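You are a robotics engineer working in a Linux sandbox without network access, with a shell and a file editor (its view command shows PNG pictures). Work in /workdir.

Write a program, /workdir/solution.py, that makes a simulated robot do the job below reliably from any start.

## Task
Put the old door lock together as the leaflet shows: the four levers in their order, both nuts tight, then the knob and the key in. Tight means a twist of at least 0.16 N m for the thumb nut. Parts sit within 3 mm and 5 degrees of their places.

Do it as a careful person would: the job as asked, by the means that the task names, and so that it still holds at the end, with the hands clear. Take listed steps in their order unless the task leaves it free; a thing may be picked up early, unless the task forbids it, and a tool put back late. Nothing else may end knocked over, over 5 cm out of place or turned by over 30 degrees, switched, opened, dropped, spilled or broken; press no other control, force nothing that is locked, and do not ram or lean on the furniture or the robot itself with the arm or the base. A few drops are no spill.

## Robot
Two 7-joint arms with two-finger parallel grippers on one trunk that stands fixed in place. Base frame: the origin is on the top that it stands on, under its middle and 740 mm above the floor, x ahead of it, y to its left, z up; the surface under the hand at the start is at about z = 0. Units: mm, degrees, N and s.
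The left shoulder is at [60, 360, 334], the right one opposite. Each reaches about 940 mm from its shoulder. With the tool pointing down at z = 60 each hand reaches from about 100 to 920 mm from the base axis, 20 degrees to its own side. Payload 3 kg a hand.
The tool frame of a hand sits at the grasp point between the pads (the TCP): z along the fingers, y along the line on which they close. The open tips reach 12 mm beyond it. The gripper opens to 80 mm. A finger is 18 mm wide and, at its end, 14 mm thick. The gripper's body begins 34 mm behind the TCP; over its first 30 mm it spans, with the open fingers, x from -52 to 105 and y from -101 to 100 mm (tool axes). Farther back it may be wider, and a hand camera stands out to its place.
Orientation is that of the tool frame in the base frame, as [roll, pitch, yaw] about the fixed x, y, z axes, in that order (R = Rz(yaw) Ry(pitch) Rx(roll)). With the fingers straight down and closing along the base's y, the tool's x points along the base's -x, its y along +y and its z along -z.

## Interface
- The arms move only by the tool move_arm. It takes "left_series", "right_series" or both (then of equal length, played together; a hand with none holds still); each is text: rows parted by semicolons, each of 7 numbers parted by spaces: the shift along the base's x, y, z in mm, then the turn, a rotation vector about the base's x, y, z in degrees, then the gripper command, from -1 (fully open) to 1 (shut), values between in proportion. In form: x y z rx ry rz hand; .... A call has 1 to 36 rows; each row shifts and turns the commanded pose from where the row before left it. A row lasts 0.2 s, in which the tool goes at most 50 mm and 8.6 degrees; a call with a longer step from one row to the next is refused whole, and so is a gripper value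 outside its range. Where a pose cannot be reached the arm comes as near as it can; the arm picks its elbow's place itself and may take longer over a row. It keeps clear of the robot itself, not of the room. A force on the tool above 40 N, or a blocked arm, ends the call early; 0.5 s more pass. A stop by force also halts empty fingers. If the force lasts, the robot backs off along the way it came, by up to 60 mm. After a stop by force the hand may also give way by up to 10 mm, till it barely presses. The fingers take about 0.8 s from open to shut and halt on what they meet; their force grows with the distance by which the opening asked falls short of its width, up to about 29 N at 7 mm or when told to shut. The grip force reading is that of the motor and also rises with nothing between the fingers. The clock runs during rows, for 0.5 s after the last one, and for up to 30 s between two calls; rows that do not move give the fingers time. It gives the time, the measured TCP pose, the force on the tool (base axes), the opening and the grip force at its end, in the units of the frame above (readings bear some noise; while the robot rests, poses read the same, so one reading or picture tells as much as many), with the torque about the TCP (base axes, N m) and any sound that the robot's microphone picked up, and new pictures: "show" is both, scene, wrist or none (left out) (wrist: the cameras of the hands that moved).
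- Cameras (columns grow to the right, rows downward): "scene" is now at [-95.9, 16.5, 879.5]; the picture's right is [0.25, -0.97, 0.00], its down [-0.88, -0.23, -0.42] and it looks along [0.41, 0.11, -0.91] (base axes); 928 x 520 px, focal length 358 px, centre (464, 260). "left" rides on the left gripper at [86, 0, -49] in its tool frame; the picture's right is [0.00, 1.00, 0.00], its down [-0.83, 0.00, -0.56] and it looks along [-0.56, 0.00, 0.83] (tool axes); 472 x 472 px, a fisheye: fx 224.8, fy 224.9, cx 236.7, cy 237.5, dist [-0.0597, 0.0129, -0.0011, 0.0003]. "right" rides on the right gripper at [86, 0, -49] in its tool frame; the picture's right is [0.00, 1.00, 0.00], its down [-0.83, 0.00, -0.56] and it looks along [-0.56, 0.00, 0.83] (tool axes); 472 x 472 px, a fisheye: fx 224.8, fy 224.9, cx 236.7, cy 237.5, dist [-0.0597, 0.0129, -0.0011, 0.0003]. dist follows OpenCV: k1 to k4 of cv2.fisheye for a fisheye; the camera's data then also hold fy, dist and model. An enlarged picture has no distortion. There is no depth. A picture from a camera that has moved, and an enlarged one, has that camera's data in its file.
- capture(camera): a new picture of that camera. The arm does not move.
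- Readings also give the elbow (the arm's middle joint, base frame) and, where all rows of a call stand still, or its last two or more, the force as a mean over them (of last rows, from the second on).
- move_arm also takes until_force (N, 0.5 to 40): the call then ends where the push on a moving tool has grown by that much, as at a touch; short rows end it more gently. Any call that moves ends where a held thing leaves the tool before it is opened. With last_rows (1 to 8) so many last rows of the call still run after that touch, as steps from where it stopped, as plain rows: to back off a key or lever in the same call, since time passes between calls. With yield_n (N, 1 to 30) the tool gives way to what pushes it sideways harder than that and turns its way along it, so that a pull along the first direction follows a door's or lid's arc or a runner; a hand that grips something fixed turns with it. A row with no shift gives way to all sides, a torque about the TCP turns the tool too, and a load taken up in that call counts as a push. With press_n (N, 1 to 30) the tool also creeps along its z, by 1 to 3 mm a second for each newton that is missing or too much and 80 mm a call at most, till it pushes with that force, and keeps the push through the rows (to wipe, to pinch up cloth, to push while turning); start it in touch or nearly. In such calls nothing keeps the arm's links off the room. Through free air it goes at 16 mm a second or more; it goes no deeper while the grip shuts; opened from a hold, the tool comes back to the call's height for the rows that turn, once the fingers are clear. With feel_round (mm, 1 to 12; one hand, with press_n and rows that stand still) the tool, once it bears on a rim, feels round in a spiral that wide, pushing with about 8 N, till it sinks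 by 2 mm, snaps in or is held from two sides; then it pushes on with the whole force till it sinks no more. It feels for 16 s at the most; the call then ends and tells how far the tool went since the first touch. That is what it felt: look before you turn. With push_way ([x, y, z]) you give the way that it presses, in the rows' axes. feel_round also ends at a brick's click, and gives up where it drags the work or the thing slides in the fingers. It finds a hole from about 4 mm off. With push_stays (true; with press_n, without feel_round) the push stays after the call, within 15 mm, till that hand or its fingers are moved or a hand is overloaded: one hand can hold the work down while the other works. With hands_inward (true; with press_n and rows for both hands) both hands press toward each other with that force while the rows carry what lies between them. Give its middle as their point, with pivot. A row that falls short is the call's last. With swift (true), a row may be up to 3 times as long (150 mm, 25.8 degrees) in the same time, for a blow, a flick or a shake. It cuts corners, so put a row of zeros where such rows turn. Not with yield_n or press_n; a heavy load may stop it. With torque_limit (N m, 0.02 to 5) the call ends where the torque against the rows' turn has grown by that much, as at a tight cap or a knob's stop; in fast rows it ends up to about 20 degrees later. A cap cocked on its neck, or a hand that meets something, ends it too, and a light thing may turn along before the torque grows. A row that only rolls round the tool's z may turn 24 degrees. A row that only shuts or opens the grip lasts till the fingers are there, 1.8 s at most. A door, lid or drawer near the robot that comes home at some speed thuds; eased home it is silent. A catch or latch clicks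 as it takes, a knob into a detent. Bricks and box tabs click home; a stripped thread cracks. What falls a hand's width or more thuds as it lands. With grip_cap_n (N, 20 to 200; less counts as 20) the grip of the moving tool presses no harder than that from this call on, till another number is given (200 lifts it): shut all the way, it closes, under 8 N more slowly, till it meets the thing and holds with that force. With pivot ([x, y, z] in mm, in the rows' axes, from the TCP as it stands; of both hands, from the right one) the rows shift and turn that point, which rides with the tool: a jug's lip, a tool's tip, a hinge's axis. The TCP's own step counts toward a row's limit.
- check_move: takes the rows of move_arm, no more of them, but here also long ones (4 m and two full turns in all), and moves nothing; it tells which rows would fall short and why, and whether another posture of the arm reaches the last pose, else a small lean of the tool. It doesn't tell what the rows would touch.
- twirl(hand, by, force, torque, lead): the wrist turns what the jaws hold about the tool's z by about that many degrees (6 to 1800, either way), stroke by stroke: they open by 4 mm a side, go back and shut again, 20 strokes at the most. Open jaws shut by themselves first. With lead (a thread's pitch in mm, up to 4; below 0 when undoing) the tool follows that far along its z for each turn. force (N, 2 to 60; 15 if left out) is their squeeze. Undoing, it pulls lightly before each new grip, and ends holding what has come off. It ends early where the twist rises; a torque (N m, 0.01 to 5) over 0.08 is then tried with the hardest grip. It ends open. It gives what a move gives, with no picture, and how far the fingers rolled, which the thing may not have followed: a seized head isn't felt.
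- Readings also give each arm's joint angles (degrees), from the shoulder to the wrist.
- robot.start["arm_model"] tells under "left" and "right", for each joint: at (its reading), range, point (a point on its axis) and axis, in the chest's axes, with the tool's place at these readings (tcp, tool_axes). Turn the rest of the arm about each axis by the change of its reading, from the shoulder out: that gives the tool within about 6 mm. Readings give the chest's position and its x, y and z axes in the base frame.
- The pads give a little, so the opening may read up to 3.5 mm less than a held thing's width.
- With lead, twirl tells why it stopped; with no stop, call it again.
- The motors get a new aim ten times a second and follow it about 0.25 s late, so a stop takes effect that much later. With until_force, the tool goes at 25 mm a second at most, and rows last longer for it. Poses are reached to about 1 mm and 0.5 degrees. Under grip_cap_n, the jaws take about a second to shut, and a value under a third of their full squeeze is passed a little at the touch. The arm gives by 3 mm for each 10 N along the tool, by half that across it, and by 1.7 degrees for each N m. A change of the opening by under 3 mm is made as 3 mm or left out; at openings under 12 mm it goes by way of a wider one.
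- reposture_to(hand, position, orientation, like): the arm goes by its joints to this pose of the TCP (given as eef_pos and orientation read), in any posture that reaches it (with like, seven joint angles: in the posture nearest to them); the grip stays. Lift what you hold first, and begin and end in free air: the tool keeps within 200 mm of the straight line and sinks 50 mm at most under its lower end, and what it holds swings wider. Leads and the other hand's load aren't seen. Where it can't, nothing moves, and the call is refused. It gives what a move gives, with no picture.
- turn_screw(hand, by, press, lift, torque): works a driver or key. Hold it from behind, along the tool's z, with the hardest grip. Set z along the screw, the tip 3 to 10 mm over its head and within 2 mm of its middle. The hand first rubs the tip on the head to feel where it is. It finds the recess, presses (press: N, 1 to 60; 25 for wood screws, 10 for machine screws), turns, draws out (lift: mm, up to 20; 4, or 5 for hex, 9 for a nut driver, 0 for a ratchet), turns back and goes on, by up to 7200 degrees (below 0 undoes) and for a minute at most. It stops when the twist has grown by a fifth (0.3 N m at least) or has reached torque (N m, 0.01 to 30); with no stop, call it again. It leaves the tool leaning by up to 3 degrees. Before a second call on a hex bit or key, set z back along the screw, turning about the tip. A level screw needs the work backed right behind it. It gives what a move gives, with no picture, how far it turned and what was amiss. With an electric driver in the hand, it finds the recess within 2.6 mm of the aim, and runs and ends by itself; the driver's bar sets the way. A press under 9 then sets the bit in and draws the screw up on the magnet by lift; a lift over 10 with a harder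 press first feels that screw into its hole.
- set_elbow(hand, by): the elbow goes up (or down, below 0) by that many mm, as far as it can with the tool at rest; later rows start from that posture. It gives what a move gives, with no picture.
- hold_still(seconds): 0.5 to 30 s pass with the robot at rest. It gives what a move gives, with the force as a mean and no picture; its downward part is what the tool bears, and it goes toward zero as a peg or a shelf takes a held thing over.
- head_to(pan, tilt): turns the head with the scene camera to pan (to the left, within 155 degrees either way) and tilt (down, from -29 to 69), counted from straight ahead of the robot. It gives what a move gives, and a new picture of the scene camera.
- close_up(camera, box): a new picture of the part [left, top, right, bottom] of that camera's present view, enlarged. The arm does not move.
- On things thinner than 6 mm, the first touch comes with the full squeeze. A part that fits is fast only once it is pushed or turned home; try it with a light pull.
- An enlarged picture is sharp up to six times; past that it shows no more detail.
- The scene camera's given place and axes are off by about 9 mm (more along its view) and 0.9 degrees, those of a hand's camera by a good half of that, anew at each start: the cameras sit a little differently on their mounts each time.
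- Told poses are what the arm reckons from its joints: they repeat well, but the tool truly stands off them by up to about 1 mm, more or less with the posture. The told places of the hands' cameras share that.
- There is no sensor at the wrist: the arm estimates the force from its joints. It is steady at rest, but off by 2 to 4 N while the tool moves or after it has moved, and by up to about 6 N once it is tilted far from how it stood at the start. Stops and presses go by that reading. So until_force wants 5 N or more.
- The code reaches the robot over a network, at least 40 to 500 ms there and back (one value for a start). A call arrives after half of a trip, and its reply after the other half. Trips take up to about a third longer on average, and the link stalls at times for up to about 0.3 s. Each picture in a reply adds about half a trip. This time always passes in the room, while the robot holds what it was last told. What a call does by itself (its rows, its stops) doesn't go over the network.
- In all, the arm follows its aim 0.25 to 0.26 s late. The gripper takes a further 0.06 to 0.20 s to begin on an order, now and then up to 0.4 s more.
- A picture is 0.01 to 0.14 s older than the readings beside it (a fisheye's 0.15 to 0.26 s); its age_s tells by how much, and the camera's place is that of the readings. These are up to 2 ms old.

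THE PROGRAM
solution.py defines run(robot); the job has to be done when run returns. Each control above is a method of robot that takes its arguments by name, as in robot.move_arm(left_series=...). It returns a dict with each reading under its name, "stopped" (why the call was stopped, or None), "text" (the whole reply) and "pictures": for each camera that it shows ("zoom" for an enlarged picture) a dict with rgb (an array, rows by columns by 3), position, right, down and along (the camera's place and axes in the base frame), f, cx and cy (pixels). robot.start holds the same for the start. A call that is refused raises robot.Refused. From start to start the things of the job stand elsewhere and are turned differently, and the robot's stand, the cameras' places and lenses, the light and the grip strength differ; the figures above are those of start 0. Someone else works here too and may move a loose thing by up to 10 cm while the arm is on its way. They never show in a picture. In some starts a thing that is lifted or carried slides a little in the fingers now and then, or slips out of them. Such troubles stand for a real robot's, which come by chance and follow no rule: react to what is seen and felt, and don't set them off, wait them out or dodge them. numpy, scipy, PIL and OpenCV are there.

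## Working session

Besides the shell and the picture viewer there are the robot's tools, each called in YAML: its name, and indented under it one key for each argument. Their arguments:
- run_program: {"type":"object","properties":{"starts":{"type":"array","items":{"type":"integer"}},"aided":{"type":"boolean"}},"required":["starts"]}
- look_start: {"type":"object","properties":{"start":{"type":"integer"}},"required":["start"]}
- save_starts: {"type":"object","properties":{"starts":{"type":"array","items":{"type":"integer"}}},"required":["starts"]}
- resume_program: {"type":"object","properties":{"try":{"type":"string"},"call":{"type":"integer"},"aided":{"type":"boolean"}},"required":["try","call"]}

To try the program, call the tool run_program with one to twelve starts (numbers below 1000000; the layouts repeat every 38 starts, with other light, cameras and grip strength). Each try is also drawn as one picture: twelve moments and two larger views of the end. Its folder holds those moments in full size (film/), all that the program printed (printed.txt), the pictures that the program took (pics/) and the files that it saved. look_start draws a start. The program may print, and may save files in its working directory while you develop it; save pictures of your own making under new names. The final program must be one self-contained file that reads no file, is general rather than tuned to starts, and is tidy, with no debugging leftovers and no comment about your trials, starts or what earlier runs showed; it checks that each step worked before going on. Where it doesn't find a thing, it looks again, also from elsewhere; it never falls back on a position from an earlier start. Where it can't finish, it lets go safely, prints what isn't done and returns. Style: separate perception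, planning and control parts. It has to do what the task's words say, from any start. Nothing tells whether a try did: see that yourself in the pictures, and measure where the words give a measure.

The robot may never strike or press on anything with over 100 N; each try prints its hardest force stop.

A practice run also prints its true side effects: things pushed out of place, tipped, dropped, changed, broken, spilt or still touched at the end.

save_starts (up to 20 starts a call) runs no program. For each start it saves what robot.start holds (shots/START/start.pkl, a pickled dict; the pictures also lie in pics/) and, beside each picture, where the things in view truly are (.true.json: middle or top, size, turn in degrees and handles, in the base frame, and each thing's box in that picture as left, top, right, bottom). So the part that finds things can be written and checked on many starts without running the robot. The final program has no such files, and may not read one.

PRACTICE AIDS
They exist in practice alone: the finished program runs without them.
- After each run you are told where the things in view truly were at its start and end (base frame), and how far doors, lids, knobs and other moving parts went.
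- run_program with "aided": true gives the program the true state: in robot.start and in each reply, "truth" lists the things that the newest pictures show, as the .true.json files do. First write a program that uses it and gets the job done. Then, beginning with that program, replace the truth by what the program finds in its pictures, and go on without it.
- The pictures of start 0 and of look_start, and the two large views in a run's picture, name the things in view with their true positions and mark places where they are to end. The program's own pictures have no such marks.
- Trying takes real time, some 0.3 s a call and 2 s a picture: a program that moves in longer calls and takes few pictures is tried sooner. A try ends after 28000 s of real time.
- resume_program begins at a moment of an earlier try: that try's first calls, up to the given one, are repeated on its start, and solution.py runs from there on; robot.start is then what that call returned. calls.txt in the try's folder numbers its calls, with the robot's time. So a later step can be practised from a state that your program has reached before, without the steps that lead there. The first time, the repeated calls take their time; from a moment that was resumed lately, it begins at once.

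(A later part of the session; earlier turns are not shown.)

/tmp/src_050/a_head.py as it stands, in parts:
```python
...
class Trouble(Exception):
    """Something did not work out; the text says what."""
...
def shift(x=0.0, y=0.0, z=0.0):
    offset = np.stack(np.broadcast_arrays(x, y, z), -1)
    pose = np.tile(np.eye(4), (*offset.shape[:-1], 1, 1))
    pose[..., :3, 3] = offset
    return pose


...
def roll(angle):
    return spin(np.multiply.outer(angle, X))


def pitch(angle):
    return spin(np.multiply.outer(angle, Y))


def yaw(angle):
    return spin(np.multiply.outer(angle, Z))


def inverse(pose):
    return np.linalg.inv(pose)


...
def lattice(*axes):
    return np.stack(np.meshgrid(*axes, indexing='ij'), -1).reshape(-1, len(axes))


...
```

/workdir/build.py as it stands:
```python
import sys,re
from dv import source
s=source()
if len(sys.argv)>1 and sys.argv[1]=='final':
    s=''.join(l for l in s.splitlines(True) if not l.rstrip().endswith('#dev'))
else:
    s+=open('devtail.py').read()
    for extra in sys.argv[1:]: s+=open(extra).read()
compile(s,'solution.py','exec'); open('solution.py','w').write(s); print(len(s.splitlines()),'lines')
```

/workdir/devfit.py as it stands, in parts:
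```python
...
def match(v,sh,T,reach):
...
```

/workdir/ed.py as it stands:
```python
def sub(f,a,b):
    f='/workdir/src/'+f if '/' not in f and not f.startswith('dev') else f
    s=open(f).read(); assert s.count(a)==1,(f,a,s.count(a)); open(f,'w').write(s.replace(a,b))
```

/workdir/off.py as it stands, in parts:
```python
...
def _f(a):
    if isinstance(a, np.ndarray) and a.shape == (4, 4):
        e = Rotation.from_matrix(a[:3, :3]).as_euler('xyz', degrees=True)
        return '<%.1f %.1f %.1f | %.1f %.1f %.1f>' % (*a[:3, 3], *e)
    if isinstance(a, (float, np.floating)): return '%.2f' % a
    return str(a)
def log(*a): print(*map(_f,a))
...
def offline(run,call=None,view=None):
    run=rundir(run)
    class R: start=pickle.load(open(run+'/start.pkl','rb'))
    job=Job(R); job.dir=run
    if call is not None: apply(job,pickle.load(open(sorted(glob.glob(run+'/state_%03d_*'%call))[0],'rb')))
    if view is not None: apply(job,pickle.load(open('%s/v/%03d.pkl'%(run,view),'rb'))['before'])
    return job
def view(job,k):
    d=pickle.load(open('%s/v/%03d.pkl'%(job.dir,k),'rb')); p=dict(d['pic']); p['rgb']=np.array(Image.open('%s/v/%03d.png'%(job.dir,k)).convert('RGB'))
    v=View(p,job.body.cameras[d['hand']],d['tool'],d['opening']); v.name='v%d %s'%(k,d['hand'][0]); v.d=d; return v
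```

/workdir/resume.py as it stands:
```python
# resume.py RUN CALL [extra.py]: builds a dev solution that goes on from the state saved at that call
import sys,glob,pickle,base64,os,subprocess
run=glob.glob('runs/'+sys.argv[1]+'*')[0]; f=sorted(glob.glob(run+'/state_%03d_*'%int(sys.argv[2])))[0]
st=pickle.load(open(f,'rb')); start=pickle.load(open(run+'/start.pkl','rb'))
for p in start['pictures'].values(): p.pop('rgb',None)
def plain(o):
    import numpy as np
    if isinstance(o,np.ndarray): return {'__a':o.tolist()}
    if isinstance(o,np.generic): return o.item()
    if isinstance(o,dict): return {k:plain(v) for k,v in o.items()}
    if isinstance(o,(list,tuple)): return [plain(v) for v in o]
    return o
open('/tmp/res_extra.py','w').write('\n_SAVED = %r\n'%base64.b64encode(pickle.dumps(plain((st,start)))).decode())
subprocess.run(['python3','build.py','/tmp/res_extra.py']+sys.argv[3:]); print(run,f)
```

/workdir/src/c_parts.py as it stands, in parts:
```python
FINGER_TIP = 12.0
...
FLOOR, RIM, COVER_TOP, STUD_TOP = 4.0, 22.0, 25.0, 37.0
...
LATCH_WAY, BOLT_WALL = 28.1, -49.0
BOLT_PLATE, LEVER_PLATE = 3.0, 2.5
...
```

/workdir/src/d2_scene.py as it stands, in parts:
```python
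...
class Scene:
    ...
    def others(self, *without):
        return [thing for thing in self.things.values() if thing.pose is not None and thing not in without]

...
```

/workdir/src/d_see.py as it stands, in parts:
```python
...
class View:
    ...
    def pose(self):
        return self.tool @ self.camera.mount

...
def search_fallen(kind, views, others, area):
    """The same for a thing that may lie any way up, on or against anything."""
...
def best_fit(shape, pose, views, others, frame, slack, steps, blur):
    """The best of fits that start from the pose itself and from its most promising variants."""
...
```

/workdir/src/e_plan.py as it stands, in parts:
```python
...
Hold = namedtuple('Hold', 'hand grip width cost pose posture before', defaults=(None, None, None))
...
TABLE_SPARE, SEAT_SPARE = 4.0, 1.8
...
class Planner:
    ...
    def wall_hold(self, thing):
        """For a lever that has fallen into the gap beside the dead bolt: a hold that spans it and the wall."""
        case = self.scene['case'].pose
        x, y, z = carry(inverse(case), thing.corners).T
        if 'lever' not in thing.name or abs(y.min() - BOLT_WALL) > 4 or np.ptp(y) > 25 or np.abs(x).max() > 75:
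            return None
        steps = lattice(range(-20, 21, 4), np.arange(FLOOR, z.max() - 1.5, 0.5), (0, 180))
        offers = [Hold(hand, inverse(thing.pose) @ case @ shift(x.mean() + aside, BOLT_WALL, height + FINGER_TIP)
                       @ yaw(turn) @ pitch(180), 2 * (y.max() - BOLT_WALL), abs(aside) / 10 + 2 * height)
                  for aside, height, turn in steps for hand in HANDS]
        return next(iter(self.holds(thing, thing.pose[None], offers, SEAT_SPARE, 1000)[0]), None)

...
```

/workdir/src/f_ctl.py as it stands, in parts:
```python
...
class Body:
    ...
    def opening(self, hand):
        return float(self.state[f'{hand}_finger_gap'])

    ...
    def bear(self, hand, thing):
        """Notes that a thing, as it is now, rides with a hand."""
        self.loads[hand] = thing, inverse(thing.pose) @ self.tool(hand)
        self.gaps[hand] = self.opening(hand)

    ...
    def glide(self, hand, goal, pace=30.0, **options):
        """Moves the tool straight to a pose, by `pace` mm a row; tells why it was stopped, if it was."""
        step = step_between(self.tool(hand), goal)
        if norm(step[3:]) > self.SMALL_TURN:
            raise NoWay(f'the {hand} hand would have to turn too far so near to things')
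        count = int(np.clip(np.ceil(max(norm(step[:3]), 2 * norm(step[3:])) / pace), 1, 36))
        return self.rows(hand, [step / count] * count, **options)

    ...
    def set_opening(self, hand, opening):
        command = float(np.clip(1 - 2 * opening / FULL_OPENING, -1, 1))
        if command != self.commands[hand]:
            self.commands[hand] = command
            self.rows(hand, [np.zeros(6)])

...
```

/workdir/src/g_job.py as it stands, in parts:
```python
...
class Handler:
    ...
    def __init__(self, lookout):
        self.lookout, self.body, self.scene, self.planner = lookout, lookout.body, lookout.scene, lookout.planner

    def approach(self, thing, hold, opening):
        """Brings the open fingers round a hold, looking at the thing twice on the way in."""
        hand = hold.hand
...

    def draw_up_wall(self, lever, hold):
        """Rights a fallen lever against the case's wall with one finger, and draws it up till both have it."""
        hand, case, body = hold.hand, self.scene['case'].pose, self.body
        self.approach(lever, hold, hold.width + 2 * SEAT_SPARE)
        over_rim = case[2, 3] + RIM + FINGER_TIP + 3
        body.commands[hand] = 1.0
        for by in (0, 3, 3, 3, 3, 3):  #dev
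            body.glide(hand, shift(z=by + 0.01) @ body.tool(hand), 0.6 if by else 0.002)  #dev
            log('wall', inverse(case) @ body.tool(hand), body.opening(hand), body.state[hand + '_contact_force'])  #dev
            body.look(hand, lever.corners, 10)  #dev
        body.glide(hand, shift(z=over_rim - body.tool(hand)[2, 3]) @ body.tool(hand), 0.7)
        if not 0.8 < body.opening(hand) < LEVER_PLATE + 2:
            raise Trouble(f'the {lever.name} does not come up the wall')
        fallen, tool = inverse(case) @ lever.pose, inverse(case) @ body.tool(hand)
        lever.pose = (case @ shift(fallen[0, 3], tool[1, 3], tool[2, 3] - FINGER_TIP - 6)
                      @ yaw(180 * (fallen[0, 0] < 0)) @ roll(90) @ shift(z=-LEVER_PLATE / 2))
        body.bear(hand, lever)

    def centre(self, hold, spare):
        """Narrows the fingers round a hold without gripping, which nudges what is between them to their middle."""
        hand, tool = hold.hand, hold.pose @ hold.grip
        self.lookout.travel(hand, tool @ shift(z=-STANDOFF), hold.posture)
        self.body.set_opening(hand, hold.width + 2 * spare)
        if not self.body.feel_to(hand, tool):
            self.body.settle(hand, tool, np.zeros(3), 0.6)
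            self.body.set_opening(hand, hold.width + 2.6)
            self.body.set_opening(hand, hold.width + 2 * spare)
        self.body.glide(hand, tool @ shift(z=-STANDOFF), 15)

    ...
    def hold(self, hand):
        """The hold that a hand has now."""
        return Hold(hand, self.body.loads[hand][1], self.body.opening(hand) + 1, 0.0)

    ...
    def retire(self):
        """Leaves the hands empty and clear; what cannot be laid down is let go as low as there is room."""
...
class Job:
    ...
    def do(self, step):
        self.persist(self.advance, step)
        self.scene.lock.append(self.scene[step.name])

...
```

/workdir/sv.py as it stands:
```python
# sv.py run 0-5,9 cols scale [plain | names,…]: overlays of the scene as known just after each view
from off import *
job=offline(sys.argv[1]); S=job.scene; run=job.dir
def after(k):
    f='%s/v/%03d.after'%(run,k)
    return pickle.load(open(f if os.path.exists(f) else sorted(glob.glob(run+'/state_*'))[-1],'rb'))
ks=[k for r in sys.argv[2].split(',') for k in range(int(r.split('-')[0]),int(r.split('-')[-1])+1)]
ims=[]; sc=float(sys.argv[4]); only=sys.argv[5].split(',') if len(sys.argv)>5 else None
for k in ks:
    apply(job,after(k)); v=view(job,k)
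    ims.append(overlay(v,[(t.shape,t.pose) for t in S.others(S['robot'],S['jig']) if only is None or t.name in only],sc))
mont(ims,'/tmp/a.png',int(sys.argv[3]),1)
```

View /tmp/a.png

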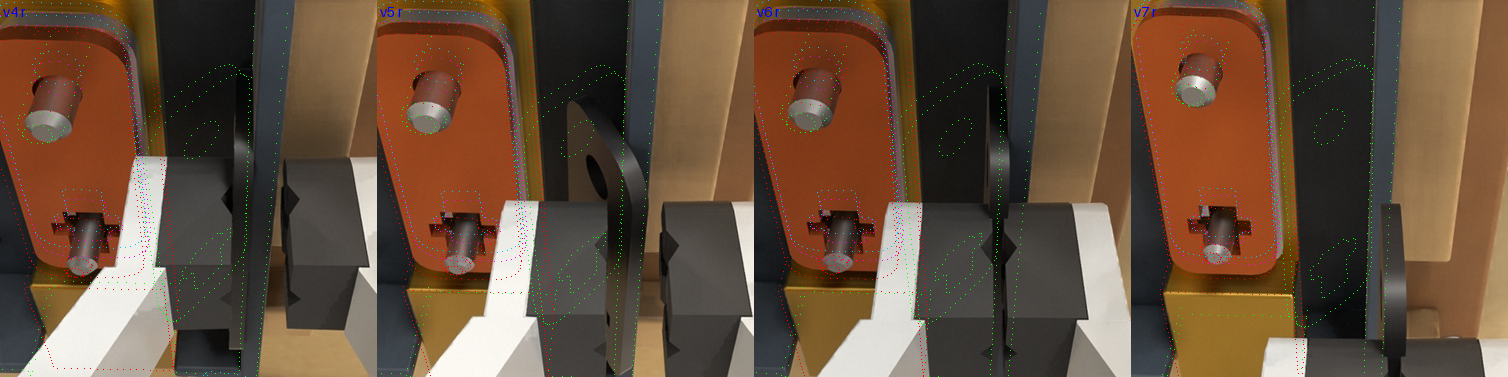

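```bash
cd /workdir && python3 - <<'EOF'
import re
p='src/g_job.py'; s=open(p).read()
a=s.index('    def draw_up_wall'); b=s.index('    def centre(self')
s=s[:a]+'''    def draw_up_wall(self, lever, hold):
        """Presses a fallen lever lightly to the case's wall with one finger, draws it up to the rim and grips it."""
        hand, case, body = hold.hand, self.scene['case'].pose, self.body
        self.approach(lever, hold, hold.width + 2 * SEAT_SPARE)
        body.set_opening(hand, 8)
        body.glide(hand, shift(*-2.5 * case[:3, 1]) @ body.tool(hand), 1)
        height = case[2, 3] + RIM + next(self.heights_over_rim) + FINGER_TIP
        body.glide(hand, shift(z=height - body.tool(hand)[2, 3]) @ body.tool(hand), 1.5)
        body.set_opening(hand, 0)
        log('wall', inverse(case) @ body.tool(hand), body.opening(hand), body.state[hand + '_contact_force'])  #dev
        if not 0.8 < body.opening(hand) < LEVER_PLATE + 1.5:
            raise Trouble(f'the {lever.name} does not come up the wall')
        fallen, tool = inverse(case) @ lever.pose, inverse(case) @ body.tool(hand)
        lever.pose = (case @ shift(fallen[0, 3], tool[1, 3], tool[2, 3] - FINGER_TIP - 5)
                      @ yaw(180 * (fallen[0, 0] < 0)) @ roll(90) @ shift(z=-LEVER_PLATE / 2))
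        body.bear(hand, lever)

'''+s[b:]
s=s.replace('''lookout, lookout.body, lookout.scene, lookout.planner

    def approach''','''lookout, lookout.body, lookout.scene, lookout.planner
        self.heights_over_rim = itertools.cycle((0.3, 1.1, -0.4, 1.9))

    def approach''')
open(p,'w').write(s)
p='src/e_plan.py'; s=open(p).read()
s=s.replace('''        offers = [Hold(hand, inverse(thing.pose) @ case @ shift(x.mean() + aside, BOLT_WALL, height + FINGER_TIP)
                       @ yaw(turn) @ pitch(180), 2 * (y.max() - BOLT_WALL), abs(aside) / 10 + 2 * height)''','''        offers = [Hold(hand, inverse(thing.pose) @ case @ shift(x.mean() + aside, BOLT_WALL, height + FINGER_TIP)
                       @ yaw(turn) @ pitch(180), 2 * max(y.max() - BOLT_WALL, 8), abs(aside) / 10 + 2 * height)''')
open(p,'w').write(s)
EOF
cat off.py | head -40
cat > /tmp/t.py <<'EOF'
from off import *
from off import _f
job=offline('055_start43',492)
lever=job.scene['black lever']; print(_f(lever.pose))
h=job.planner.wall_hold(lever); print(h and (_f(inverse(job.scene['case'].pose)@lever.pose@h.grip), h.width))
EOF
OPENBLAS_NUM_THREADS=1 python3 -c "exec(open('/tmp/t.py').read())"
```

```text
# offline job from a saved state: from off import *; job=offline('016',119)
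from dv import *
exec(compile(source(),'sol','exec'))
def _f(a):
    if isinstance(a, np.ndarray) and a.shape == (4, 4):
        e = Rotation.from_matrix(a[:3, :3]).as_euler('xyz', degrees=True)
        return '<%.1f %.1f %.1f | %.1f %.1f %.1f>' % (*a[:3, 3], *e)
    if isinstance(a, (float, np.floating)): return '%.2f' % a
    return str(a)
def log(*a): print(*map(_f,a))
def mark(*a): pass
def watch(*a): pass
def rundir(run): return run if run.startswith('runs') else 'runs/'+run if os.path.isdir('runs/'+run) else sorted(glob.glob('runs/'+run+'*'))[0]
def apply(job,st):
    b,s=job.body,job.scene
    b.state={**b.state,**st['state']}
    for n,p in st['poses'].items():
        if n in s.things: s[n].pose=p; s[n].inspected=st['inspected'][n]; s[n].fallen=n in st.get('fallen',())
    for h,c in st['corr'].items(): b.cameras[h].correction=c
    s.lock=[s[n] for n in st['lock']]; s.table=st['table']
    b.loads={h:(s[n],g) for h,(n,g) in st['loads'].items()}; b.commands=st['commands']; b.gaps=st['gaps']
    job.to_do=[t for t in STEPS if t.name in st['to_do']]
def offline(run,call=None,view=None):
    run=rundir(run)
    class R: start=pickle.load(open(run+'/start.pkl','rb'))
    job=Job(R); job.dir=run
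    if call is not None: apply(job,pickle.load(open(sorted(glob.glob(run+'/state_%03d_*'%call))[0],'rb')))
    if view is not None: apply(job,pickle.load(open('%s/v/%03d.pkl'%(run,view),'rb'))['before'])
    return job
def view(job,k):
    d=pickle.load(open('%s/v/%03d.pkl'%(job.dir,k),'rb')); p=dict(d['pic']); p['rgb']=np.array(Image.open('%s/v/%03d.png'%(job.dir,k)).convert('RGB'))
    v=View(p,job.body.cameras[d['hand']],d['tool'],d['opening']); v.name='v%d %s'%(k,d['hand'][0]); v.d=d; return v
<252.4 81.8 25.5 | -88.2 0.4 89.6>
('<-16.4 -49.0 28.0 | 180.0 0.0 -0.0>', 16)
```

```bash
cd /workdir && cat > /tmp/x.py <<'EOF'
def experiment(job):
    job.to_do[:] = job.to_do[:1]
    job.do(job.to_do[0])
    job.handler.retire()
EOF
python3 resume.py 053_start43 456 /tmp/x.py
```

```text
2849 lines
runs/053_start43 runs/053_start43/state_456_end.pkl
```

resume_program:
  try: "runs/053_start43"
  call: 456
  aided: true

```text
start 43: the program ran to its end; ended at 3503 s after 521 calls; force stops 0; side effects: none; picture: runs/057_start43/film.png
truly, at the start (base frame, mm): dead bolt middle [375.0, 358.0, 8.0], turned 95.0 degrees; brass lock lever middle [268.0, 452.0, 16.0], turned -17.0 degrees; steel lock lever middle [239.0, 356.0, 16.0], turned -17.0 degrees; copper lock lever middle [283.0, 499.0, 16.0], turned -17.0 degrees; black lock lever middle [253.0, 404.0, 16.0], turned -17.0 degrees; latch bolt middle [254.0, 415.0, 24.0], turned -117.0 degrees; brass follower middle [424.0, 248.0, 11.0], turned -145.0 degrees; lock cover middle [173.0, -172.0, 9.0], turned -27.0 degrees; white door knob middle [388.0, -118.0, 16.0], turned 86.0 degrees; iron door key middle [333.0, -255.0, 43.0], turned -105.0 degrees; thumb nut middle [37.0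, -224.0, 8.0], turned 3.0 degrees; thumb nut middle [166.0, -18.0, 8.0], turned -165.0 degrees; leaflet middle [544.0, -54.0, 133.0], turned -79.0 degrees; lock case middle [300.0, 50.0, 30.0], turned -90.0 degrees
truly, at the end (base frame, mm): dead bolt middle [278.0, 89.0, 24.0], turned -90.0 degrees; steel lock lever middle [277.0, 69.0, 23.0], turned -90.0 degrees; copper lock lever middle [278.0, 69.0, 25.0], turned -90.0 degrees; black lock lever middle [257.0, 81.0, 25.0], turned -90.0 degrees; latch bolt middle [499.0, 558.0, 6.0], turned -133.0 degrees; brass follower middle [424.0, 248.0, 11.0], turned -145.0 degrees; lock cover middle [550.0, 360.0, 9.0], turned 120.0 degrees; white door knob middle [388.0, -118.0, 16.0], turned 86.0 degrees; iron door key middle [333.0, -255.0, 43.0], turned -105.0 degrees; thumb nut middle [37.0, -224.0, 8.0], turned 3.0 degrees; thumb nut middle [166.0, -18.0, 8.0], turned -165.0 degrees; lock case middle [299.0, 50.0, 30.0], turned -90.0 degrees; lock parts board middle [248.0, 379.0, 8.0], turned -107.0 degrees; knob block middle [345.0, -208.0, 13.0], turned -105.0 degrees; leaflet middle [544.0, -54.0, 133.0], turned -79.0 degrees
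Traceback (most recent call last):
  File "solution.py", line 2839, in run
    if '_SAVED' in globals(): globals().get('experiment', Job.run)(_resumed(robot))
                              ~~~~~~~~~~~~~~~~~~~~~~~~~~~~~~~~~~~~^^^^^^^^^^^^^^^^^
  File "solution.py", line 2848, in experiment
    job.do(job.to_do[0])
    ~~~~~~^^^^^^^^^^^^^^
  File "solution.py", line 2481, in do
    self.persist(self.advance, step)
    ~~~~~~~~~~~~^^^^^^^^^^^^^^^^^^^^
  File "solution.py", line 2509, in persist
    raise Trouble(f'the {thing.name} does not come to its place ({reason})')
<run_path>.Trouble: the black lever does not come to its place (the black lever is no longer where it was)
```

```bash
cd /workdir; cut -c1-200 runs/057_start43/log.txt | grep -v "track\|approach\|settled\|aim" | head -50
```

```text
[462 v2 40s] refine black lever 0.67 <259.7 80.8 23.0 | 43.1 -0.5 -89.8> [0.67 0.58 0.58 0.57 0.57 0.55]
[462 v2 40s] chosen <257.0 83.5 42.5 | -51.2 0.3 89.9> 69.30 61.63
[462 v2 40s] sits? black lever [-22.02  15.05  14.58 162.02   0.2   77.69]
[470 v3 65s] TROUBLE the black lever is no longer where it was 
[475 v5 95s] refine black lever 0.64 <259.4 80.7 23.5 | 43.2 0.4 -89.9> [0.64 0.64 0.6  0.54 0.48 0.47]
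[475 v5 96s] sits? black lever [-19.53  12.27  -4.25   0.51 -43.17  -0.1 ]
[490 v7 129s] wall <-19.9 -48.6 34.8 | 179.5 0.4 179.7> 1.60 [9.8, -0.8, 2.6]
[491 v7 132s] SLIP the black lever slipped out of the fingers stopped in row 4 (right hand): the held thing left the tool; the commanded pose is now the measured one
[491 v7 132s] TROUBLE the black lever slipped out of the fingers 
[497 v9 142s] candidate black lever 0.30 <327.5 117.9 25.5 | -29.8 -4.0 -178.2>
[497 v9 142s] candidate black lever 0.30 <327.3 116.2 22.9 | 5.2 -16.1 176.8>
[497 v9 142s] candidate black lever 0.28 <255.8 80.0 22.4 | 0.4 -14.9 -75.8>
[524 v29 246s] candidate black lever 0.41 <195.1 -231.2 2.8 | -10.5 -0.6 153.1>
[528 v31 280s] refine black lever 0.53 <194.8 -230.3 1.2 | 22.5 -0.2 152.7> [0.53 0.44 0.43 0.41 0.4  0.4 ]
[528 v31 280s] flat? 0.00 0.53 <195.0 -229.9 0.0 | 0.0 0.0 152.7>
[528 v31 280s] sits? black lever [ -83.07 -298.29  -26.32  -23.1   -13.83 -115.54]
[528 v31 304s] in the way cover
[528 v31 305s] plan cover table left <0.0 0.0 20.0 | 180.0 0.0 90.0> 0.93 0.93 [ 77.99  32.7   -0.01 126.14  -0.01  21.16 -38.94] [ -0.    26.93  -0.01 137.07  -0.01  16.    60.  ]
[545 v33 336s] gap 13.80 13.60
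[547 v34 339s] then table <0.0 -0.8 19.7 | 179.9 -0.2 89.6> <550.0 360.0 5.0 | 0.0 0.0 120.0>
[551 v35 352s] place 0 70
[554 v36 358s] stopped move_arm stopped in row 8 (left hand): the force on the tool changed by as much as was asked; the commanded pose now lies on the row's line, as far along as the tool got
[555 v36 359s] stopped move_arm stopped in row 3 (left hand): the force on the tool changed by as much as was asked; the commanded pose now lies on the row's line, as far along as the tool got
[555 v36 359s] set down <550.3 359.5 0.8 | 0.1 0.0 119.9>
[563 v38 373s] refine black lever 0.02 <194.9 -236.2 -4.4 | 23.1 0.5 155.9> [0.02]
[567 v40 388s] candidate black lever 0.83 <251.5 -48.5 51.9 | -84.9 35.1 94.5>
[571 v42 426s] refine black lever 0.33 <278.9 -16.0 32.6 | 27.8 1.9 179.1> [0.33 0.31 0.31 0.3  0.29 0.23]
[571 v42 426s] candidate black lever 0.70 <251.2 -48.6 45.6 | -85.3 46.1 95.5>
[571 v42 426s] candidate black lever 0.68 <252.1 -43.1 50.0 | 85.8 -30.7 -87.6>
[598 v62 471s] candidate black lever 0.50 <534.3 426.5 3.2 | -26.0 -11.0 26.7>
[603 v64 516s] refine black lever 0.48 <532.6 428.6 9.5 | -57.8 -0.1 29.8> [0.48 0.47 0.46 0.43 0.38 0.36]
[603 v64 516s] candidate black lever 0.45 <562.3 415.6 3.9 | 7.8 -2.1 -62.2>
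[607 v66 564s] refine black lever 0.48 <578.7 400.3 10.9 | -56.4 -0.1 -60.3> [0.48 0.48 0.47 0.47 0.47 0.46]
[607 v66 564s] candidate black lever 0.44 <551.7 363.0 1.4 | 25.2 5.4 24.3>
[611 v68 620s] refine black lever 0.40 <548.4 367.8 11.9 | 81.4 -3.8 30.4> [0.4  0.4  0.37 0.3  0.29 0.29]
[611 v68 631s] candidate black lever 0.40 <324.4 -19.0 19.1 | -15.6 -3.7 3.1>
[616 v70 689s] refine black lever 0.48 <319.6 -19.3 30.8 | -81.1 -0.8 179.4> [0.48 0.48 0.48 0.47 0.43 0.42]
[616 v70 1153s] candidate black lever 0.57 <281.0 -17.4 41.9 | 65.0 11.4 -5.4>
[620 v72 1205s] refine black lever 0.54 <276.4 -18.2 46.2 | 75.6 0.1 -0.1> [0.54 0.54 0.54 0.53 0.53 0.53]
[620 v72 1205s] chosen <286.6 -18.2 46.2 | -75.4 -0.3 179.9> 48.79 48.13
[620 v72 1205s] sits? black lever [  8.56 -87.89  17.78  58.3   58.58 -75.9 ]
[620 v72 1206s] plan black lever seat left <0.0 -0.5 14.1 | 180.0 -30.0 90.0> 11.05 14.99 [  73.4    36.03   -7.14  113.08  -13.06   73.95 -195.65] [  47.05   13.48    7.06  154.64 -104.48   26.29  -2
[626 v73 1227s] TROUBLE the black lever is no longer where it was 
[631 v75 1267s] refine black lever 0.59 <286.5 -17.9 45.3 | -72.3 0.2 179.8> [0.59 0.58 0.57 0.57 0.57 0.56]
[631 v75 1267s] sits? black lever [ 30.23 -87.56  17.13  56.37  55.29 -76.39]
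[631 v75 1267s] plan black lever seat right <0.0 -0.5 14.1 | 180.0 30.0 -90.0> 11.71 18.01 [ 79.24  18.15 -28.77 151.66 126.22  39.55  21.46] [121.27  37.04 -50.23 143.76 -23.33   4.6  102.09]
[638 v76 1290s] TROUBLE the black lever is no longer where it was 
[647 v78 1336s] refine black lever 0.60 <310.6 -23.4 28.5 | 75.0 3.9 -1.2> [0.6  0.57 0.56 0.55 0.54 0.52]
[647 v78 1336s] sits? black lever [ 32.51 -93.06   0.11  59.65 -55.6   72.25]
[647 v78 1389s] plan black lever table right <-27.4 17.2 1.2 | 90.0 0.0 2.6> 10.61 11.86 [  61.58   17.94   -3.51  144.3   -10.51   31.73 -111.95] [ -3.02  16.11   0.   157.88  -0.01   6.01  -3.01]
```

```bash
cd /workdir && cat src/d2_scene.py
```

```text
SURE, SEEN, LIKELY = 0.7, 0.5, 0.35
# Till the table is seen, the hands keep to this rectangle (x0, x1, y0, y1).
NEAR_SPACE = (-100, 670, -400, 400)
# The levers in the leaflet's order: material, where the gate is cut, and where the lever belongs on the board.
LEVERS = (('brass', -20, -75), ('steel', -18, 25), ('copper', -16, -125), ('black', -14, -25))


def area_round(point, reach):
    return point[0] - reach, point[0] + reach, point[1] - reach, point[1] + reach


def best_of(found):
    return max(found, key=lambda item: item[0], default=(0.0, None))


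class Scene:
    """The things on the table, in the order in which they are looked for, and where they are."""

    def __init__(self, shoulders):
        nut = nut_kind()
        kinds = {'robot': trunk_kind(shoulders), 'leaflet': leaflet_kind(), 'case': case_kind(), 'jig': jig_kind(),
                 'cover': cover_kind(), 'knob': knob_kind(), 'dead bolt': dead_bolt_kind(), 'latch': latch_kind(),
                 **{f'{material} lever': lever_kind(material, gate) for material, gate, _ in LEVERS},
                 'board': board_kind(), 'follower': follower_kind(), 'first nut': nut, 'second nut': nut,
                 'key block': key_block_kind(), 'key': key_kind()}
        self.things = {name: Thing(name, kind) for name, kind in kinds.items()}
        self['robot'].pose = np.eye(4)
        self.lock = [self['case'], self['jig']]
        self.table = NEAR_SPACE
        self.cluttered = np.zeros((0, 3))

    def __getitem__(self, name):
        return self.things[name]

    def others(self, *without):
        return [thing for thing in self.things.values() if thing.pose is not None and thing not in without]

    def missing(self):
        return [thing for thing in self.things.values() if thing.pose is None]

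    @property
    def ceiling(self):
        """The height under which a hand may meet something that is not known."""
        return max([70] + [thing.shape.corners[:, 2].max() + 20 for thing in self.missing()])

    def put(self, thing, pose):
        """Notes where a thing is; all that belongs to the lock goes with any of its parts."""
        if thing in self.lock:
            for part in set(self.lock) - {thing}:
                part.pose = pose if part.pose is None else pose @ inverse(thing.pose) @ part.pose
        thing.pose = pose

    def end_table_behind_leaflet(self):
        """The leaflet stands at the back of the table, which bounds where the wall can be."""
        near, far, right, left = self.table
        self.table = near, np.clip(far, *self['leaflet'].pose[0, 3] + np.array([110, 235])), right, left

    def neighbours(self, thing, reach):
        """The loose things within reach of a thing, the nearest first."""
        tree = cKDTree(carry(thing.pose, thing.shape.cloud))
        gaps = {other: tree.query(carry(other.pose, thinned(other.shape.cloud, 400)))[0].min()
                for other in self.others(thing, *self.lock) if other.kind.loose}
        return sorted((other for other in gaps if gaps[other] < reach), key=gaps.get)

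    def burdens(self, thing):
        """The loose things that lie on a thing."""
        def over(upper, lower):
            above = carry(lower.pose, thinned(lower.shape.skin, 400))[:, None] + np.arange(3, 40, 2)[:, None] * Z
            return np.sum(upper.shape.distance(carry(inverse(upper.pose), above)).min(1) < 0)
        return [other for other in self.neighbours(thing, 25) if over(other, thing) > over(thing, other) + 1]

    def candidates(self, thing, views, area, any_way_up=False):
        """Poses that a thing may have according to the views, as (belief, pose): the usual ones first."""
        kind, others = thing.kind, self.others(thing, self['jig'] if thing is self['case'] else None)
        if thing is self['leaflet']:
            yield [find_leaflet(views[::max(len(views) // 4, 1)], area, others)]
            return
        low, high = np.reshape(self.table, (2, 2)).T
        area = tuple(np.clip(np.reshape(area, (2, 2)).T, low + 30, high - 30).T.ravel())
        if thing is self['board']:
            yield self.board_under_levers()
        if thing is self['key'] and self['key block'].pose is not None:
            steps = lattice(*[(-2, 0, 2)] * 3, [0], [0], (-10, 0, 10))
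            yield [best_fit(kind.shape, stand, views, others, stand, (2, 2, 2, 2, 2, 6), steps, 1.0)
                   for stand in self['key block'].pose @ np.array([yaw(0), yaw(180)]) @ KEY_IN_BLOCK]
        if thing is self['key'] and self['cover'] in self.lock:
            stand, leans = self['case'].pose @ shift(*KEY_WAY, FLOOR), range(-10, 11, 2)
            yield [best_fit(kind.shape, stand, views, others, stand @ shift(z=10), (2, 2, 2, 4, 4, 4),
                            lattice([0], [0], [0], leans, leans, [0]), 1.2)]
        yield search(kind, views, others, area, kind.rests[:1], 5)
        if len(kind.rests) > 1 or kind.leans:
            unusual = kind.rests[1:] + kind.leans
            yield [(0.93 * score, pose) for score, pose in search(kind, views, others, area, unusual, 6)]
        if any_way_up or thing.fallen:
            yield [(0.93 * score, pose) for score, pose in search_fallen(kind, views, others, area)]

    def board_under_levers(self):
        """The board stands out little from the table; the levers tell its poses, as (belief, pose)."""
        levers = [(self[f'{material} lever'].middle[:2], x) for material, _, x in LEVERS
                  if self[f'{material} lever'].pose is not None]
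        found = []
        for (first, x0), (second, x1) in itertools.combinations(levers, 2):
            along = unit((second - first) / (x1 - x0))
            misses = np.array([norm(first + (x - x0) * along - place) for place, x in levers])
            found.append((soft_step(misses, 8, 0).sum() / 5,
                          shift(*first - x0 * along) @ yaw(np.degrees(np.arctan2(along[1], along[0])))))
        return found

    def refine(self, thing, views):
        """Fits a thing to close views of it, trying all ways in which it can lie there; gives the belief."""
        shape, span = thing.shape, (-6, -3, 0, 3, 6)
        found = [best_fit(shape, thing.pose, views, self.others(thing), shift(*thing.middle), thing.kind.slack,
                          lattice(span, span, span, [0], [0], span), 1.2)]
        if thing.kind.loose:
            found += sum(self.candidates(thing, views, area_round(thing.middle, shape.radius + 20)), [])
        score = best_of(found)[0]
        log('refine', thing.name, score, best_of(found)[1], np.array(sorted(s for s, _ in found)[::-1][:6]))  #dev
        if score > SEEN:
            sunk = soft_step(carry(np.array([pose for _, pose in found]), shape.corners)[..., 2].min(1), -2, -6)
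            merits = np.array([rival for rival, _ in found]) - 0.25 * sunk
            pose = max((found[k][1] for k in np.flatnonzero(merits > merits.max() - 0.12)),
                       key=lambda pose: evidence(shape, pose, views, self.others(thing)))
            log('chosen', pose, evidence(shape, pose, views, self.others(thing)), evidence(shape, best_of(found)[1], views, self.others(thing))) if turn_between(pose, best_of(found)[1]) > 10 else None  #dev
            thing.pose = self.settled(thing, pose, views) if thing.kind.loose else pose
        return score

    def settled(self, thing, pose, views):
        """A pose that is nearly flat made quite flat, unless the views speak against it."""
        shape, others = thing.shape, self.others(thing)
        flat = thing.kind.rested(pose, 8)
        if flat is not pose:
            flat = fit(shape, flat, views, others, (3, 3, 0.02, 0.02, 0.02, 4), 2.0)
            log('flat?', belief(shape, flat, views, others), belief(shape, pose, views, others), flat)  #dev
            if belief(shape, flat, views, others) > belief(shape, pose, views, others) - 0.06:
                pose = flat
        return thing.kind.rested(pose)

    def track(self, thing, views, frame, slack, *rounds):
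        """Fits a thing near where it is thought to be, in rounds (spans in the frame's axes, blur) that
        look ever wider till it is clearly seen. Gives the pose, or None."""
        others, found = self.others(thing, self['jig'] if thing is self['case'] else None), []
        for spans, blur in rounds:
            steps = lattice(*[np.linspace(-span, span, 5) if span else [0] for span in spans])
            score, pose = best_fit(thing.shape, thing.pose, views, others, frame, slack, steps, blur)
            moved = norm(carry(pose, thing.shape.corners) - thing.corners).mean()
            found.append((score - 0.16 * soft_step(moved, 2, 10), pose))
            log('track', thing.name, found[-1][0], step_between(thing.pose @ shift(*thing.shape.middle), found[-1][1] @ shift(*thing.shape.middle)))  #dev
            if found[-1][0] > SURE:
                break
        score, pose = best_of(found)
        return pose if score > SEEN - 0.1 else None

    def lock_offset(self, views):
        """The move from where the lock is thought to be to where the views show it; none if they do not."""
        part = self['cover' if self['cover'] in self.lock else 'case']
        pose = self.track(part, views, shift(*part.middle), (2, 2, 1.2, 0.3, 0.3, 0.6),
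                          ((2, 2, 0, 0, 0, 0), 0.6), ((8, 8, 0, 0, 0, 3), 1.8))
        return np.eye(4) if pose is None else pose @ inverse(part.pose)

    @property
    def square_follower(self):
        """The follower's pose if it stands square in the middle of the cover's hole."""
        return self['cover'].pose @ shift(*KNOB_WAY, FLOOR - RIM)

    def follower_is_askew(self, views):
        """Notes from views from above how the follower is turned; tells whether its top is off the cover's hole."""
        square, span = self.square_follower, np.linspace(-5, 5, 11)
        top = square @ shift(*SOCKET.middle)
        score, pose = best_fit(SOCKET, square, views, [], top, (1, 1, 0.3, 2, 2, 5),
                               lattice(span, span, [0], [0], [0], range(-20, 21, 10)), 0.6)
        log('socket', score, inverse(square) @ pose)  #dev
        self['follower'].pose = square @ yaw(heading(inverse(square) @ pose) if score > LIKELY else 0)
        return score > LIKELY and norm(carry(pose, SOCKET.middle) - top[:3, 3]) > 2

    def right_way_round(self, thing, pose, views):
        """Looks for the small parts that tell how the key and the knob are turned: the bit and the spindle."""
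        if thing is self['key']:
            views = [view for view in views if abs(unit(view.eye - thing.middle) @ pose[:3, 1]) > 0.25]
            kept, turned = (evidence(KEY_BIT, pose @ yaw(angle), views, self.others(thing)) for angle in (0, 180))
            log('bit', kept, turned)  #dev
            return pose @ yaw(180) if turned > max(kept, 0) + 4 else pose
        if thing is self['knob']:
            head = Thing('head', Kind(Shape(thing.shape.solids[1:])))
            head.pose = pose
            for _, own in itertools.groupby(views, lambda view: view.camera):
                own = list(own)
                fits = [fit(SPINDLE, pose @ yaw(angle), own, [head], (2.5, 2.5, 2.5, 1, 1, 20), 1.0, pose)
                        for angle in range(-40, 50, 10)]
                score, fitted = best_of([(belief(SPINDLE, fitted, own, [head]), fitted) for fitted in fits])
                log('spindle', score, inverse(pose) @ fitted)  #dev
                if score > LIKELY + 0.04:
                    return pose @ yaw(heading(inverse(pose) @ fitted))
        return pose

    def calibrate(self, views, pad_views):
        """Corrects the cameras by views of the case from all sides and one each of its hand's shut pads."""
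        case, cameras = self['case'], [view.camera for view in pad_views]
        for reach, blur in ((18, 1.8), (5, 0.8), (2.5, 0.5)):
            span = np.linspace(-reach, reach, 11)
            steps = lattice(span, span, span[2::3], [0], [0], span[4:7] / 2)
            fits = [(view, *best_fit(case.shape, case.pose, [view], [], shift(*case.middle),
                                     (6, 6, 6, 1.5, 1.5, 2), steps, blur)) for view in views]
            sightings = [(view, pose) for view, score, pose in fits if score > LIKELY + 0.1]
            if any(sum(view.camera is camera for view, _ in sightings) < 3 for camera in cameras):
                raise Trouble('the case is not seen well enough to correct the cameras')
            level = shift(*case.pose[:2, 3], JIG_HEIGHT) @ yaw(heading(case.pose))
            pads = [find_pads(view) if reach < 10 else None for view in pad_views]
            self.put(case, calibrate(cameras, sightings, level, pads))
        log('cal', np.array([score for _, score, _ in fits]), case.pose, *[c.correction for c in cameras])  #dev
```

```bash
cd /workdir && python3 sv.py 057_start43 0,1,6,7,8,9,71,72 4 0.8
```

```text
(no output)
```

View /tmp/a.png

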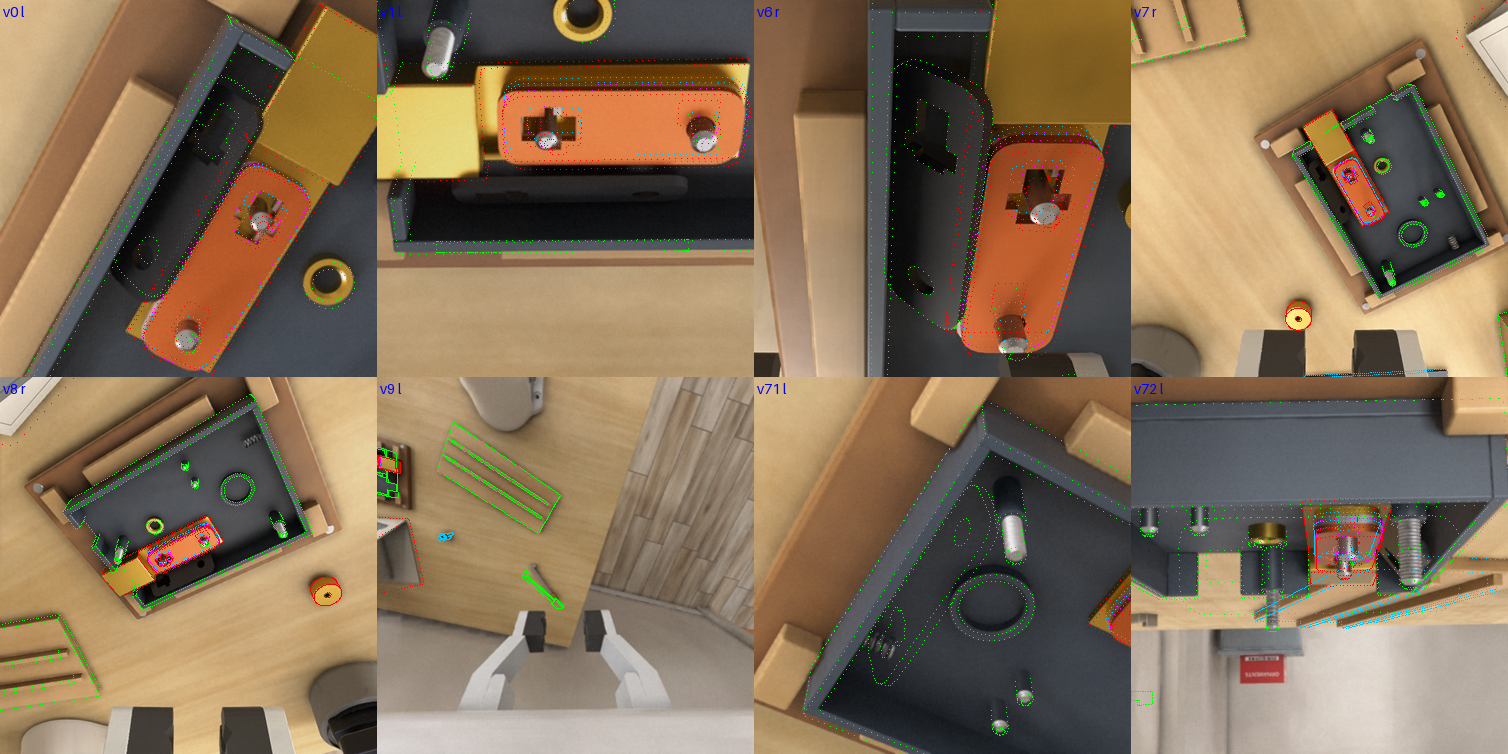

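```bash
cd /workdir && python3 - <<'EOF'
from ed import sub
sub('g_job.py','''        log('wall', inverse(case) @ body.tool(hand), body.opening(hand), body.state[hand + '_contact_force'])  #dev
        if not 0.8 <''','''        log('wall', inverse(case) @ body.tool(hand), body.opening(hand), body.state[hand + '_contact_force'])  #dev
        if body.opening(hand) < LEVER_PLATE + 1.5:
            body.glide(hand, shift(*5 * case[:3, 1]) @ body.tool(hand), 2.5)
            body.glide(hand, shift(z=20) @ body.tool(hand), 4)
        log('wall', inverse(case) @ body.tool(hand), body.opening(hand), body.state[hand + '_contact_force'])  #dev
        if not 0.8 <''')
sub('d2_scene.py','''            yield [(0.93 * score, pose) for score, pose in search_fallen(kind, views, others, area)]
''','''            yield [(0.93 * score, pose) for score, pose in search_fallen(kind, views, others, area)]
        if thing.fallen and 'lever' in thing.name:
            yield self.lever_in_gap(thing, views, area)

    def lever_in_gap(self, lever, views, area):
        """The poses, as (belief, pose), of a lever that leans in the gap between the dead bolt and the wall."""
        foot = self['case'].pose @ shift(-20, BOLT_WALL + LEVER_PLATE, FLOOR)
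        if not (area[0] < foot[0, 3] < area[1] and area[2] < foot[1, 3] < area[3]):
            return []
        steps = lattice(range(-20, 21, 4), (-2, 0, 2), [0], (-8, 0, 8), [0], [0])
        return [best_fit(lever.shape, foot @ roll(lean) @ shift(y=10) @ yaw(turn), views, self.others(lever), foot,
                         (4, 2, 2, 8, 3, 3), steps, 1.0) for lean in (20, 42, 64, 86) for turn in (0, 180)]
''')
EOF
cat > /tmp/t.py <<'EOF'
from off import *
from off import _f
import time
for run,ks in (('057_start43',(7,8)),('057_start43',(0,1)),('055_start43',(10,11)),('057_start43',(3,4))):
    job=offline(run,view=ks[0]); lever=job.scene['black lever']; lever.pose=None
    vs=[view(job,k) for k in ks]; t=time.time()
    f=job.scene.lever_in_gap(lever,vs,job.scene.table)
    print(run,ks,'%.1fs'%(time.time()-t),[(round(float(s),2),_f(p)) for s,p in sorted(f,key=lambda a:-a[0])[:3]])
EOF
OPENBLAS_NUM_THREADS=1 python3 -c "exec(open('/tmp/t.py').read())"; grep -n "black" runs/053_start43/log.txt | cut -c1-170 | head -30
```

```text
057_start43 (7, 8) 1.3s [(0.71, '<252.1 85.1 28.3 | 82.2 0.2 -90.3>'), (0.71, '<252.1 85.1 28.3 | -82.1 -0.4 89.5>'), (0.4, '<260.4 81.4 22.2 | 23.2 -0.2 -89.6>')]
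057_start43 (0, 1) 1.4s [(0.66, '<259.5 80.9 23.2 | 41.8 -0.4 -89.9>'), (0.56, '<259.2 81.1 23.4 | -39.7 0.4 90.2>'), (0.47, '<260.8 81.1 25.3 | 54.6 -0.2 -89.9>')]
055_start43 (10, 11) 1.4s [(0.9, '<252.4 81.6 26.5 | -88.2 0.8 89.7>'), (0.9, '<252.4 84.9 26.5 | 87.9 -0.9 -90.4>'), (0.24, '<257.1 65.3 25.1 | 43.4 0.0 -90.2>')]
057_start43 (3, 4) 1.3s [(0.69, '<259.4 80.7 23.5 | 43.1 0.4 -89.9>'), (0.54, '<258.8 80.8 24.1 | -38.7 -0.4 90.2>'), (0.54, '<259.8 80.8 22.1 | 24.8 -0.8 -90.4>')]
34:[103 v48 418s] candidate black lever 0.44 <322.8 -13.0 38.0 | 18.1 1.4 0.4>
35:[109 v50 446s] refine black lever 0.34 <323.6 -12.8 30.1 | 24.4 0.2 -179.9> [0.34 0.3  0.3  0.29 0.28 0.28]
36:[109 v50 446s] candidate black lever 0.43 <287.9 114.9 14.9 | -3.4 0.1 -1.4>
37:[113 v52 468s] refine black lever 0.20 <281.6 115.0 14.2 | -6.4 0.9 0.5> [0.2  0.2  0.16 0.16 0.14 0.12]
38:[113 v52 468s] candidate black lever 0.36 <273.7 -15.6 22.4 | 6.7 -0.6 -9.7>
39:[117 v54 483s] refine black lever 0.27 <289.8 -12.2 30.9 | 8.3 4.0 178.2> [0.27 0.23 0.22 0.22 0.22 0.22]
40:[117 v54 515s] candidate black lever 0.41 <279.4 -11.1 29.5 | -2.8 -18.3 -178.2>
41:[117 v54 515s] candidate black lever 0.41 <279.7 -11.0 29.8 | -3.3 -15.8 -177.9>
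42:[117 v54 515s] candidate black lever 0.39 <311.4 122.1 21.4 | -1.3 -16.0 18.8>
166:[292 v106 898s] ===== black lever (473 MB)
167:[318 v126 928s] candidate black lever 0.65 <252.8 404.4 17.0 | 4.8 -0.1 -17.2>
168:[323 v128 940s] refine black lever 0.66 <253.6 404.6 16.5 | 0.1 0.0 -17.5> [0.66 0.66 0.66 0.56 0.56 0.54]
170:[323 v128 940s] sits? black lever [-24.43 336.17 -12.44   0.02   0.03  72.4 ]
171:[323 v128 941s] plan black lever seat right <2.5 -0.0 13.2 | 180.0 15.0 0.0> 13.97 17.79 [ 56.89  77.2   34.06  47.14 -20.77  61.76 -86.06] [ 44.72  24.8   19.91 145.
172:[328 v129 951s] track black lever 0.92 [-0.26 -0.89  0.01  0.    0.01 -0.01]
174:[330 v130 953s] track black lever 0.50 [-0.57  0.25  0.01  0.    0.01  0.15]
177:[336 v131 959s] track black lever 0.84 [ 0.82 -0.24 -0.54  0.21  0.02 -0.15]
179:[338 v131 969s] SLIP the black lever slipped out of the fingers stopped (right hand): the held thing left the tool; the commanded pose is now the measured one
180:[338 v131 969s] TROUBLE the black lever slipped out of the fingers 
181:[348 v133 986s] candidate black lever 0.36 <256.6 95.6 31.8 | 24.0 2.2 88.9>
182:[353 v135 1025s] refine black lever 0.59 <255.1 91.1 39.7 | 53.5 -0.1 -89.8> [0.59 0.58 0.43 0.36 0.31 0.26]
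183:[353 v135 1025s] sits? black lever [-23.95  22.62  11.76   0.01 -53.47   0.16]
184:[353 v135 1026s] plan black lever seat right <0.0 0.5 14.1 | 180.0 30.0 90.0> 9.84 13.09 [ 93.62  25.07 -24.24 138.47 -48.69  16.44 -61.41] [  43.19   28.94   13.06  
185:[361 v136 1048s] track black lever 0.41 [-0.36  0.03  0.06  0.16  1.49 -0.12]
187:[363 v137 1050s] track black lever 0.38 [-0.39 -0.09  0.08 -0.11 -0.06  0.09]
188:[363 v137 1050s] TROUBLE the black lever is no longer where it was 
189:[368 v139 1095s] refine black lever 0.53 <254.2 74.7 47.1 | -73.8 -0.8 89.8> [0.53 0.53 0.52 0.51 0.51 0.5 ]
190:[368 v139 1095s] sits? black lever [ -25.03    6.21   18.75 -107.71   -0.93  143.32]
191:[368 v139 1100s] plan black lever hand right <0.0 -10.9 0.6 | 180.0 -60.0 90.0> 8.31 8.31 [ 82.17  21.   -16.65 142.64 -30.99  12.72  97.17] [  39.78  -10.44  -11.72 
192:[370 v140 1116s] track black lever 0.08 [-4.22 -3.94  0.15 -0.17  0.44 -3.72]
```

```bash
cd /workdir && cat > /tmp/t.py <<'EOF'
from off import *
from off import _f
import time,re
for run in ('053_start43','053_start37','053_start33','052_start33'):
    if not glob.glob('runs/'+run): continue
    L=open('runs/'+run+'/log.txt').read().splitlines()
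    ks=[int(re.match(r'\[\d+ v(\d+)',l).group(1)) for l in L if '===== steel lever' in l or '===== black lever' in l or '===== copper lever' in l]
    for k in ks:
        job=offline(run,view=k-2); lever=job.scene['black lever']; lever.pose=None
        for vv in ([k-2],[k-2,k-4]):
            vs=[view(job,j) for j in vv]
            f=job.scene.lever_in_gap(lever,vs,job.scene.table)
            print(run,vv,[(round(float(s),2),_f(p)) for s,p in sorted(f,key=lambda a:-a[0])[:1]])
# calibration views: empty case from all sides
job=offline('053_start43',143); lever=job.scene['black lever']; lever.pose=None
for vv in ((10,11),(12,13),(14,15),(16,17),(18,19)):
    vs=[view(job,j) for j in vv]
    f=job.scene.lever_in_gap(lever,vs,job.scene.table)
    print(vv,[(round(float(s),2),_f(p)) for s,p in sorted(f,key=lambda a:-a[0])[:1]])
EOF
OPENBLAS_NUM_THREADS=1 python3 -c "exec(open('/tmp/t.py').read())"
```

```text
053_start43 [84] [(0.56, '<253.9 90.2 27.7 | -81.5 -0.5 89.8>')]
053_start43 [84, 82] [(0.49, '<253.6 85.6 25.8 | -82.2 1.3 90.1>')]
053_start43 [95] [(0.48, '<251.8 84.4 27.1 | 92.6 0.0 -91.0>')]
053_start43 [95, 93] [(0.3, '<261.2 68.9 22.9 | 40.5 0.1 -90.2>')]
053_start43 [104] [(0.57, '<252.7 84.4 27.9 | -81.6 -0.3 90.2>')]
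053_start43 [104, 102] [(0.44, '<253.0 82.0 27.9 | 81.2 0.9 -90.2>')]
053_start37 [72] [(0.54, '<301.6 38.5 27.2 | -81.8 0.1 90.3>')]
053_start37 [72, 70] [(0.45, '<301.7 39.7 25.8 | 83.4 -0.8 -90.1>')]
053_start37 [81] [(0.49, '<300.7 26.3 27.5 | 88.6 1.5 -90.4>')]
053_start37 [81, 79] [(0.31, '<303.2 21.0 25.4 | 89.8 0.2 -89.9>')]
053_start37 [90] [(0.45, '<308.3 19.7 23.8 | 51.3 -0.4 -89.9>')]
053_start37 [90, 88] [(0.35, '<308.4 23.6 22.6 | 49.7 -1.6 -90.0>')]
053_start33 [72] [(0.41, '<301.9 -77.2 26.8 | 94.1 1.1 -90.4>')]
053_start33 [72, 70] [(0.26, '<311.6 -81.7 23.8 | 43.5 -0.4 -90.0>')]
053_start33 [81] [(0.47, '<302.4 -68.0 27.4 | 80.3 1.7 -90.8>')]
053_start33 [81, 79] [(0.32, '<301.8 -82.9 24.4 | 82.7 1.9 -90.7>')]
053_start33 [90] [(0.53, '<305.1 -58.1 25.4 | -74.9 0.3 90.8>')]
053_start33 [90, 88] [(0.34, '<299.7 -89.7 24.4 | -90.1 -1.1 89.4>')]
052_start33 [72] [(0.36, '<303.3 -59.0 26.6 | 85.7 0.5 -90.2>')]
052_start33 [72, 70] [(0.32, '<309.5 -59.2 22.3 | 34.2 -2.3 -89.1>')]
052_start33 [81] [(0.47, '<302.6 -64.5 27.4 | 80.2 1.9 -90.9>')]
052_start33 [81, 79] [(0.33, '<301.8 -87.7 25.0 | 80.5 2.4 -90.9>')]
052_start33 [90] [(0.52, '<305.7 -59.9 25.8 | 74.0 -0.2 -89.8>')]
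052_start33 [90, 88] [(0.38, '<301.4 -91.4 27.7 | 87.8 1.2 -90.4>')]
(10, 11) [(0.0, '<263.2 69.9 19.5 | 20.1 -0.0 -90.1>')]
(12, 13) [(0.0, '<263.2 69.9 19.5 | 20.1 -0.0 -90.1>')]
(14, 15) [(0.58, '<251.2 85.0 26.2 | -86.1 -0.1 90.3>')]
(16, 17) [(0.87, '<253.4 70.5 26.5 | -81.1 0.1 89.6>')]
(18, 19) [(0.92, '<254.9 70.6 26.5 | -81.2 -0.1 89.4>')]
```

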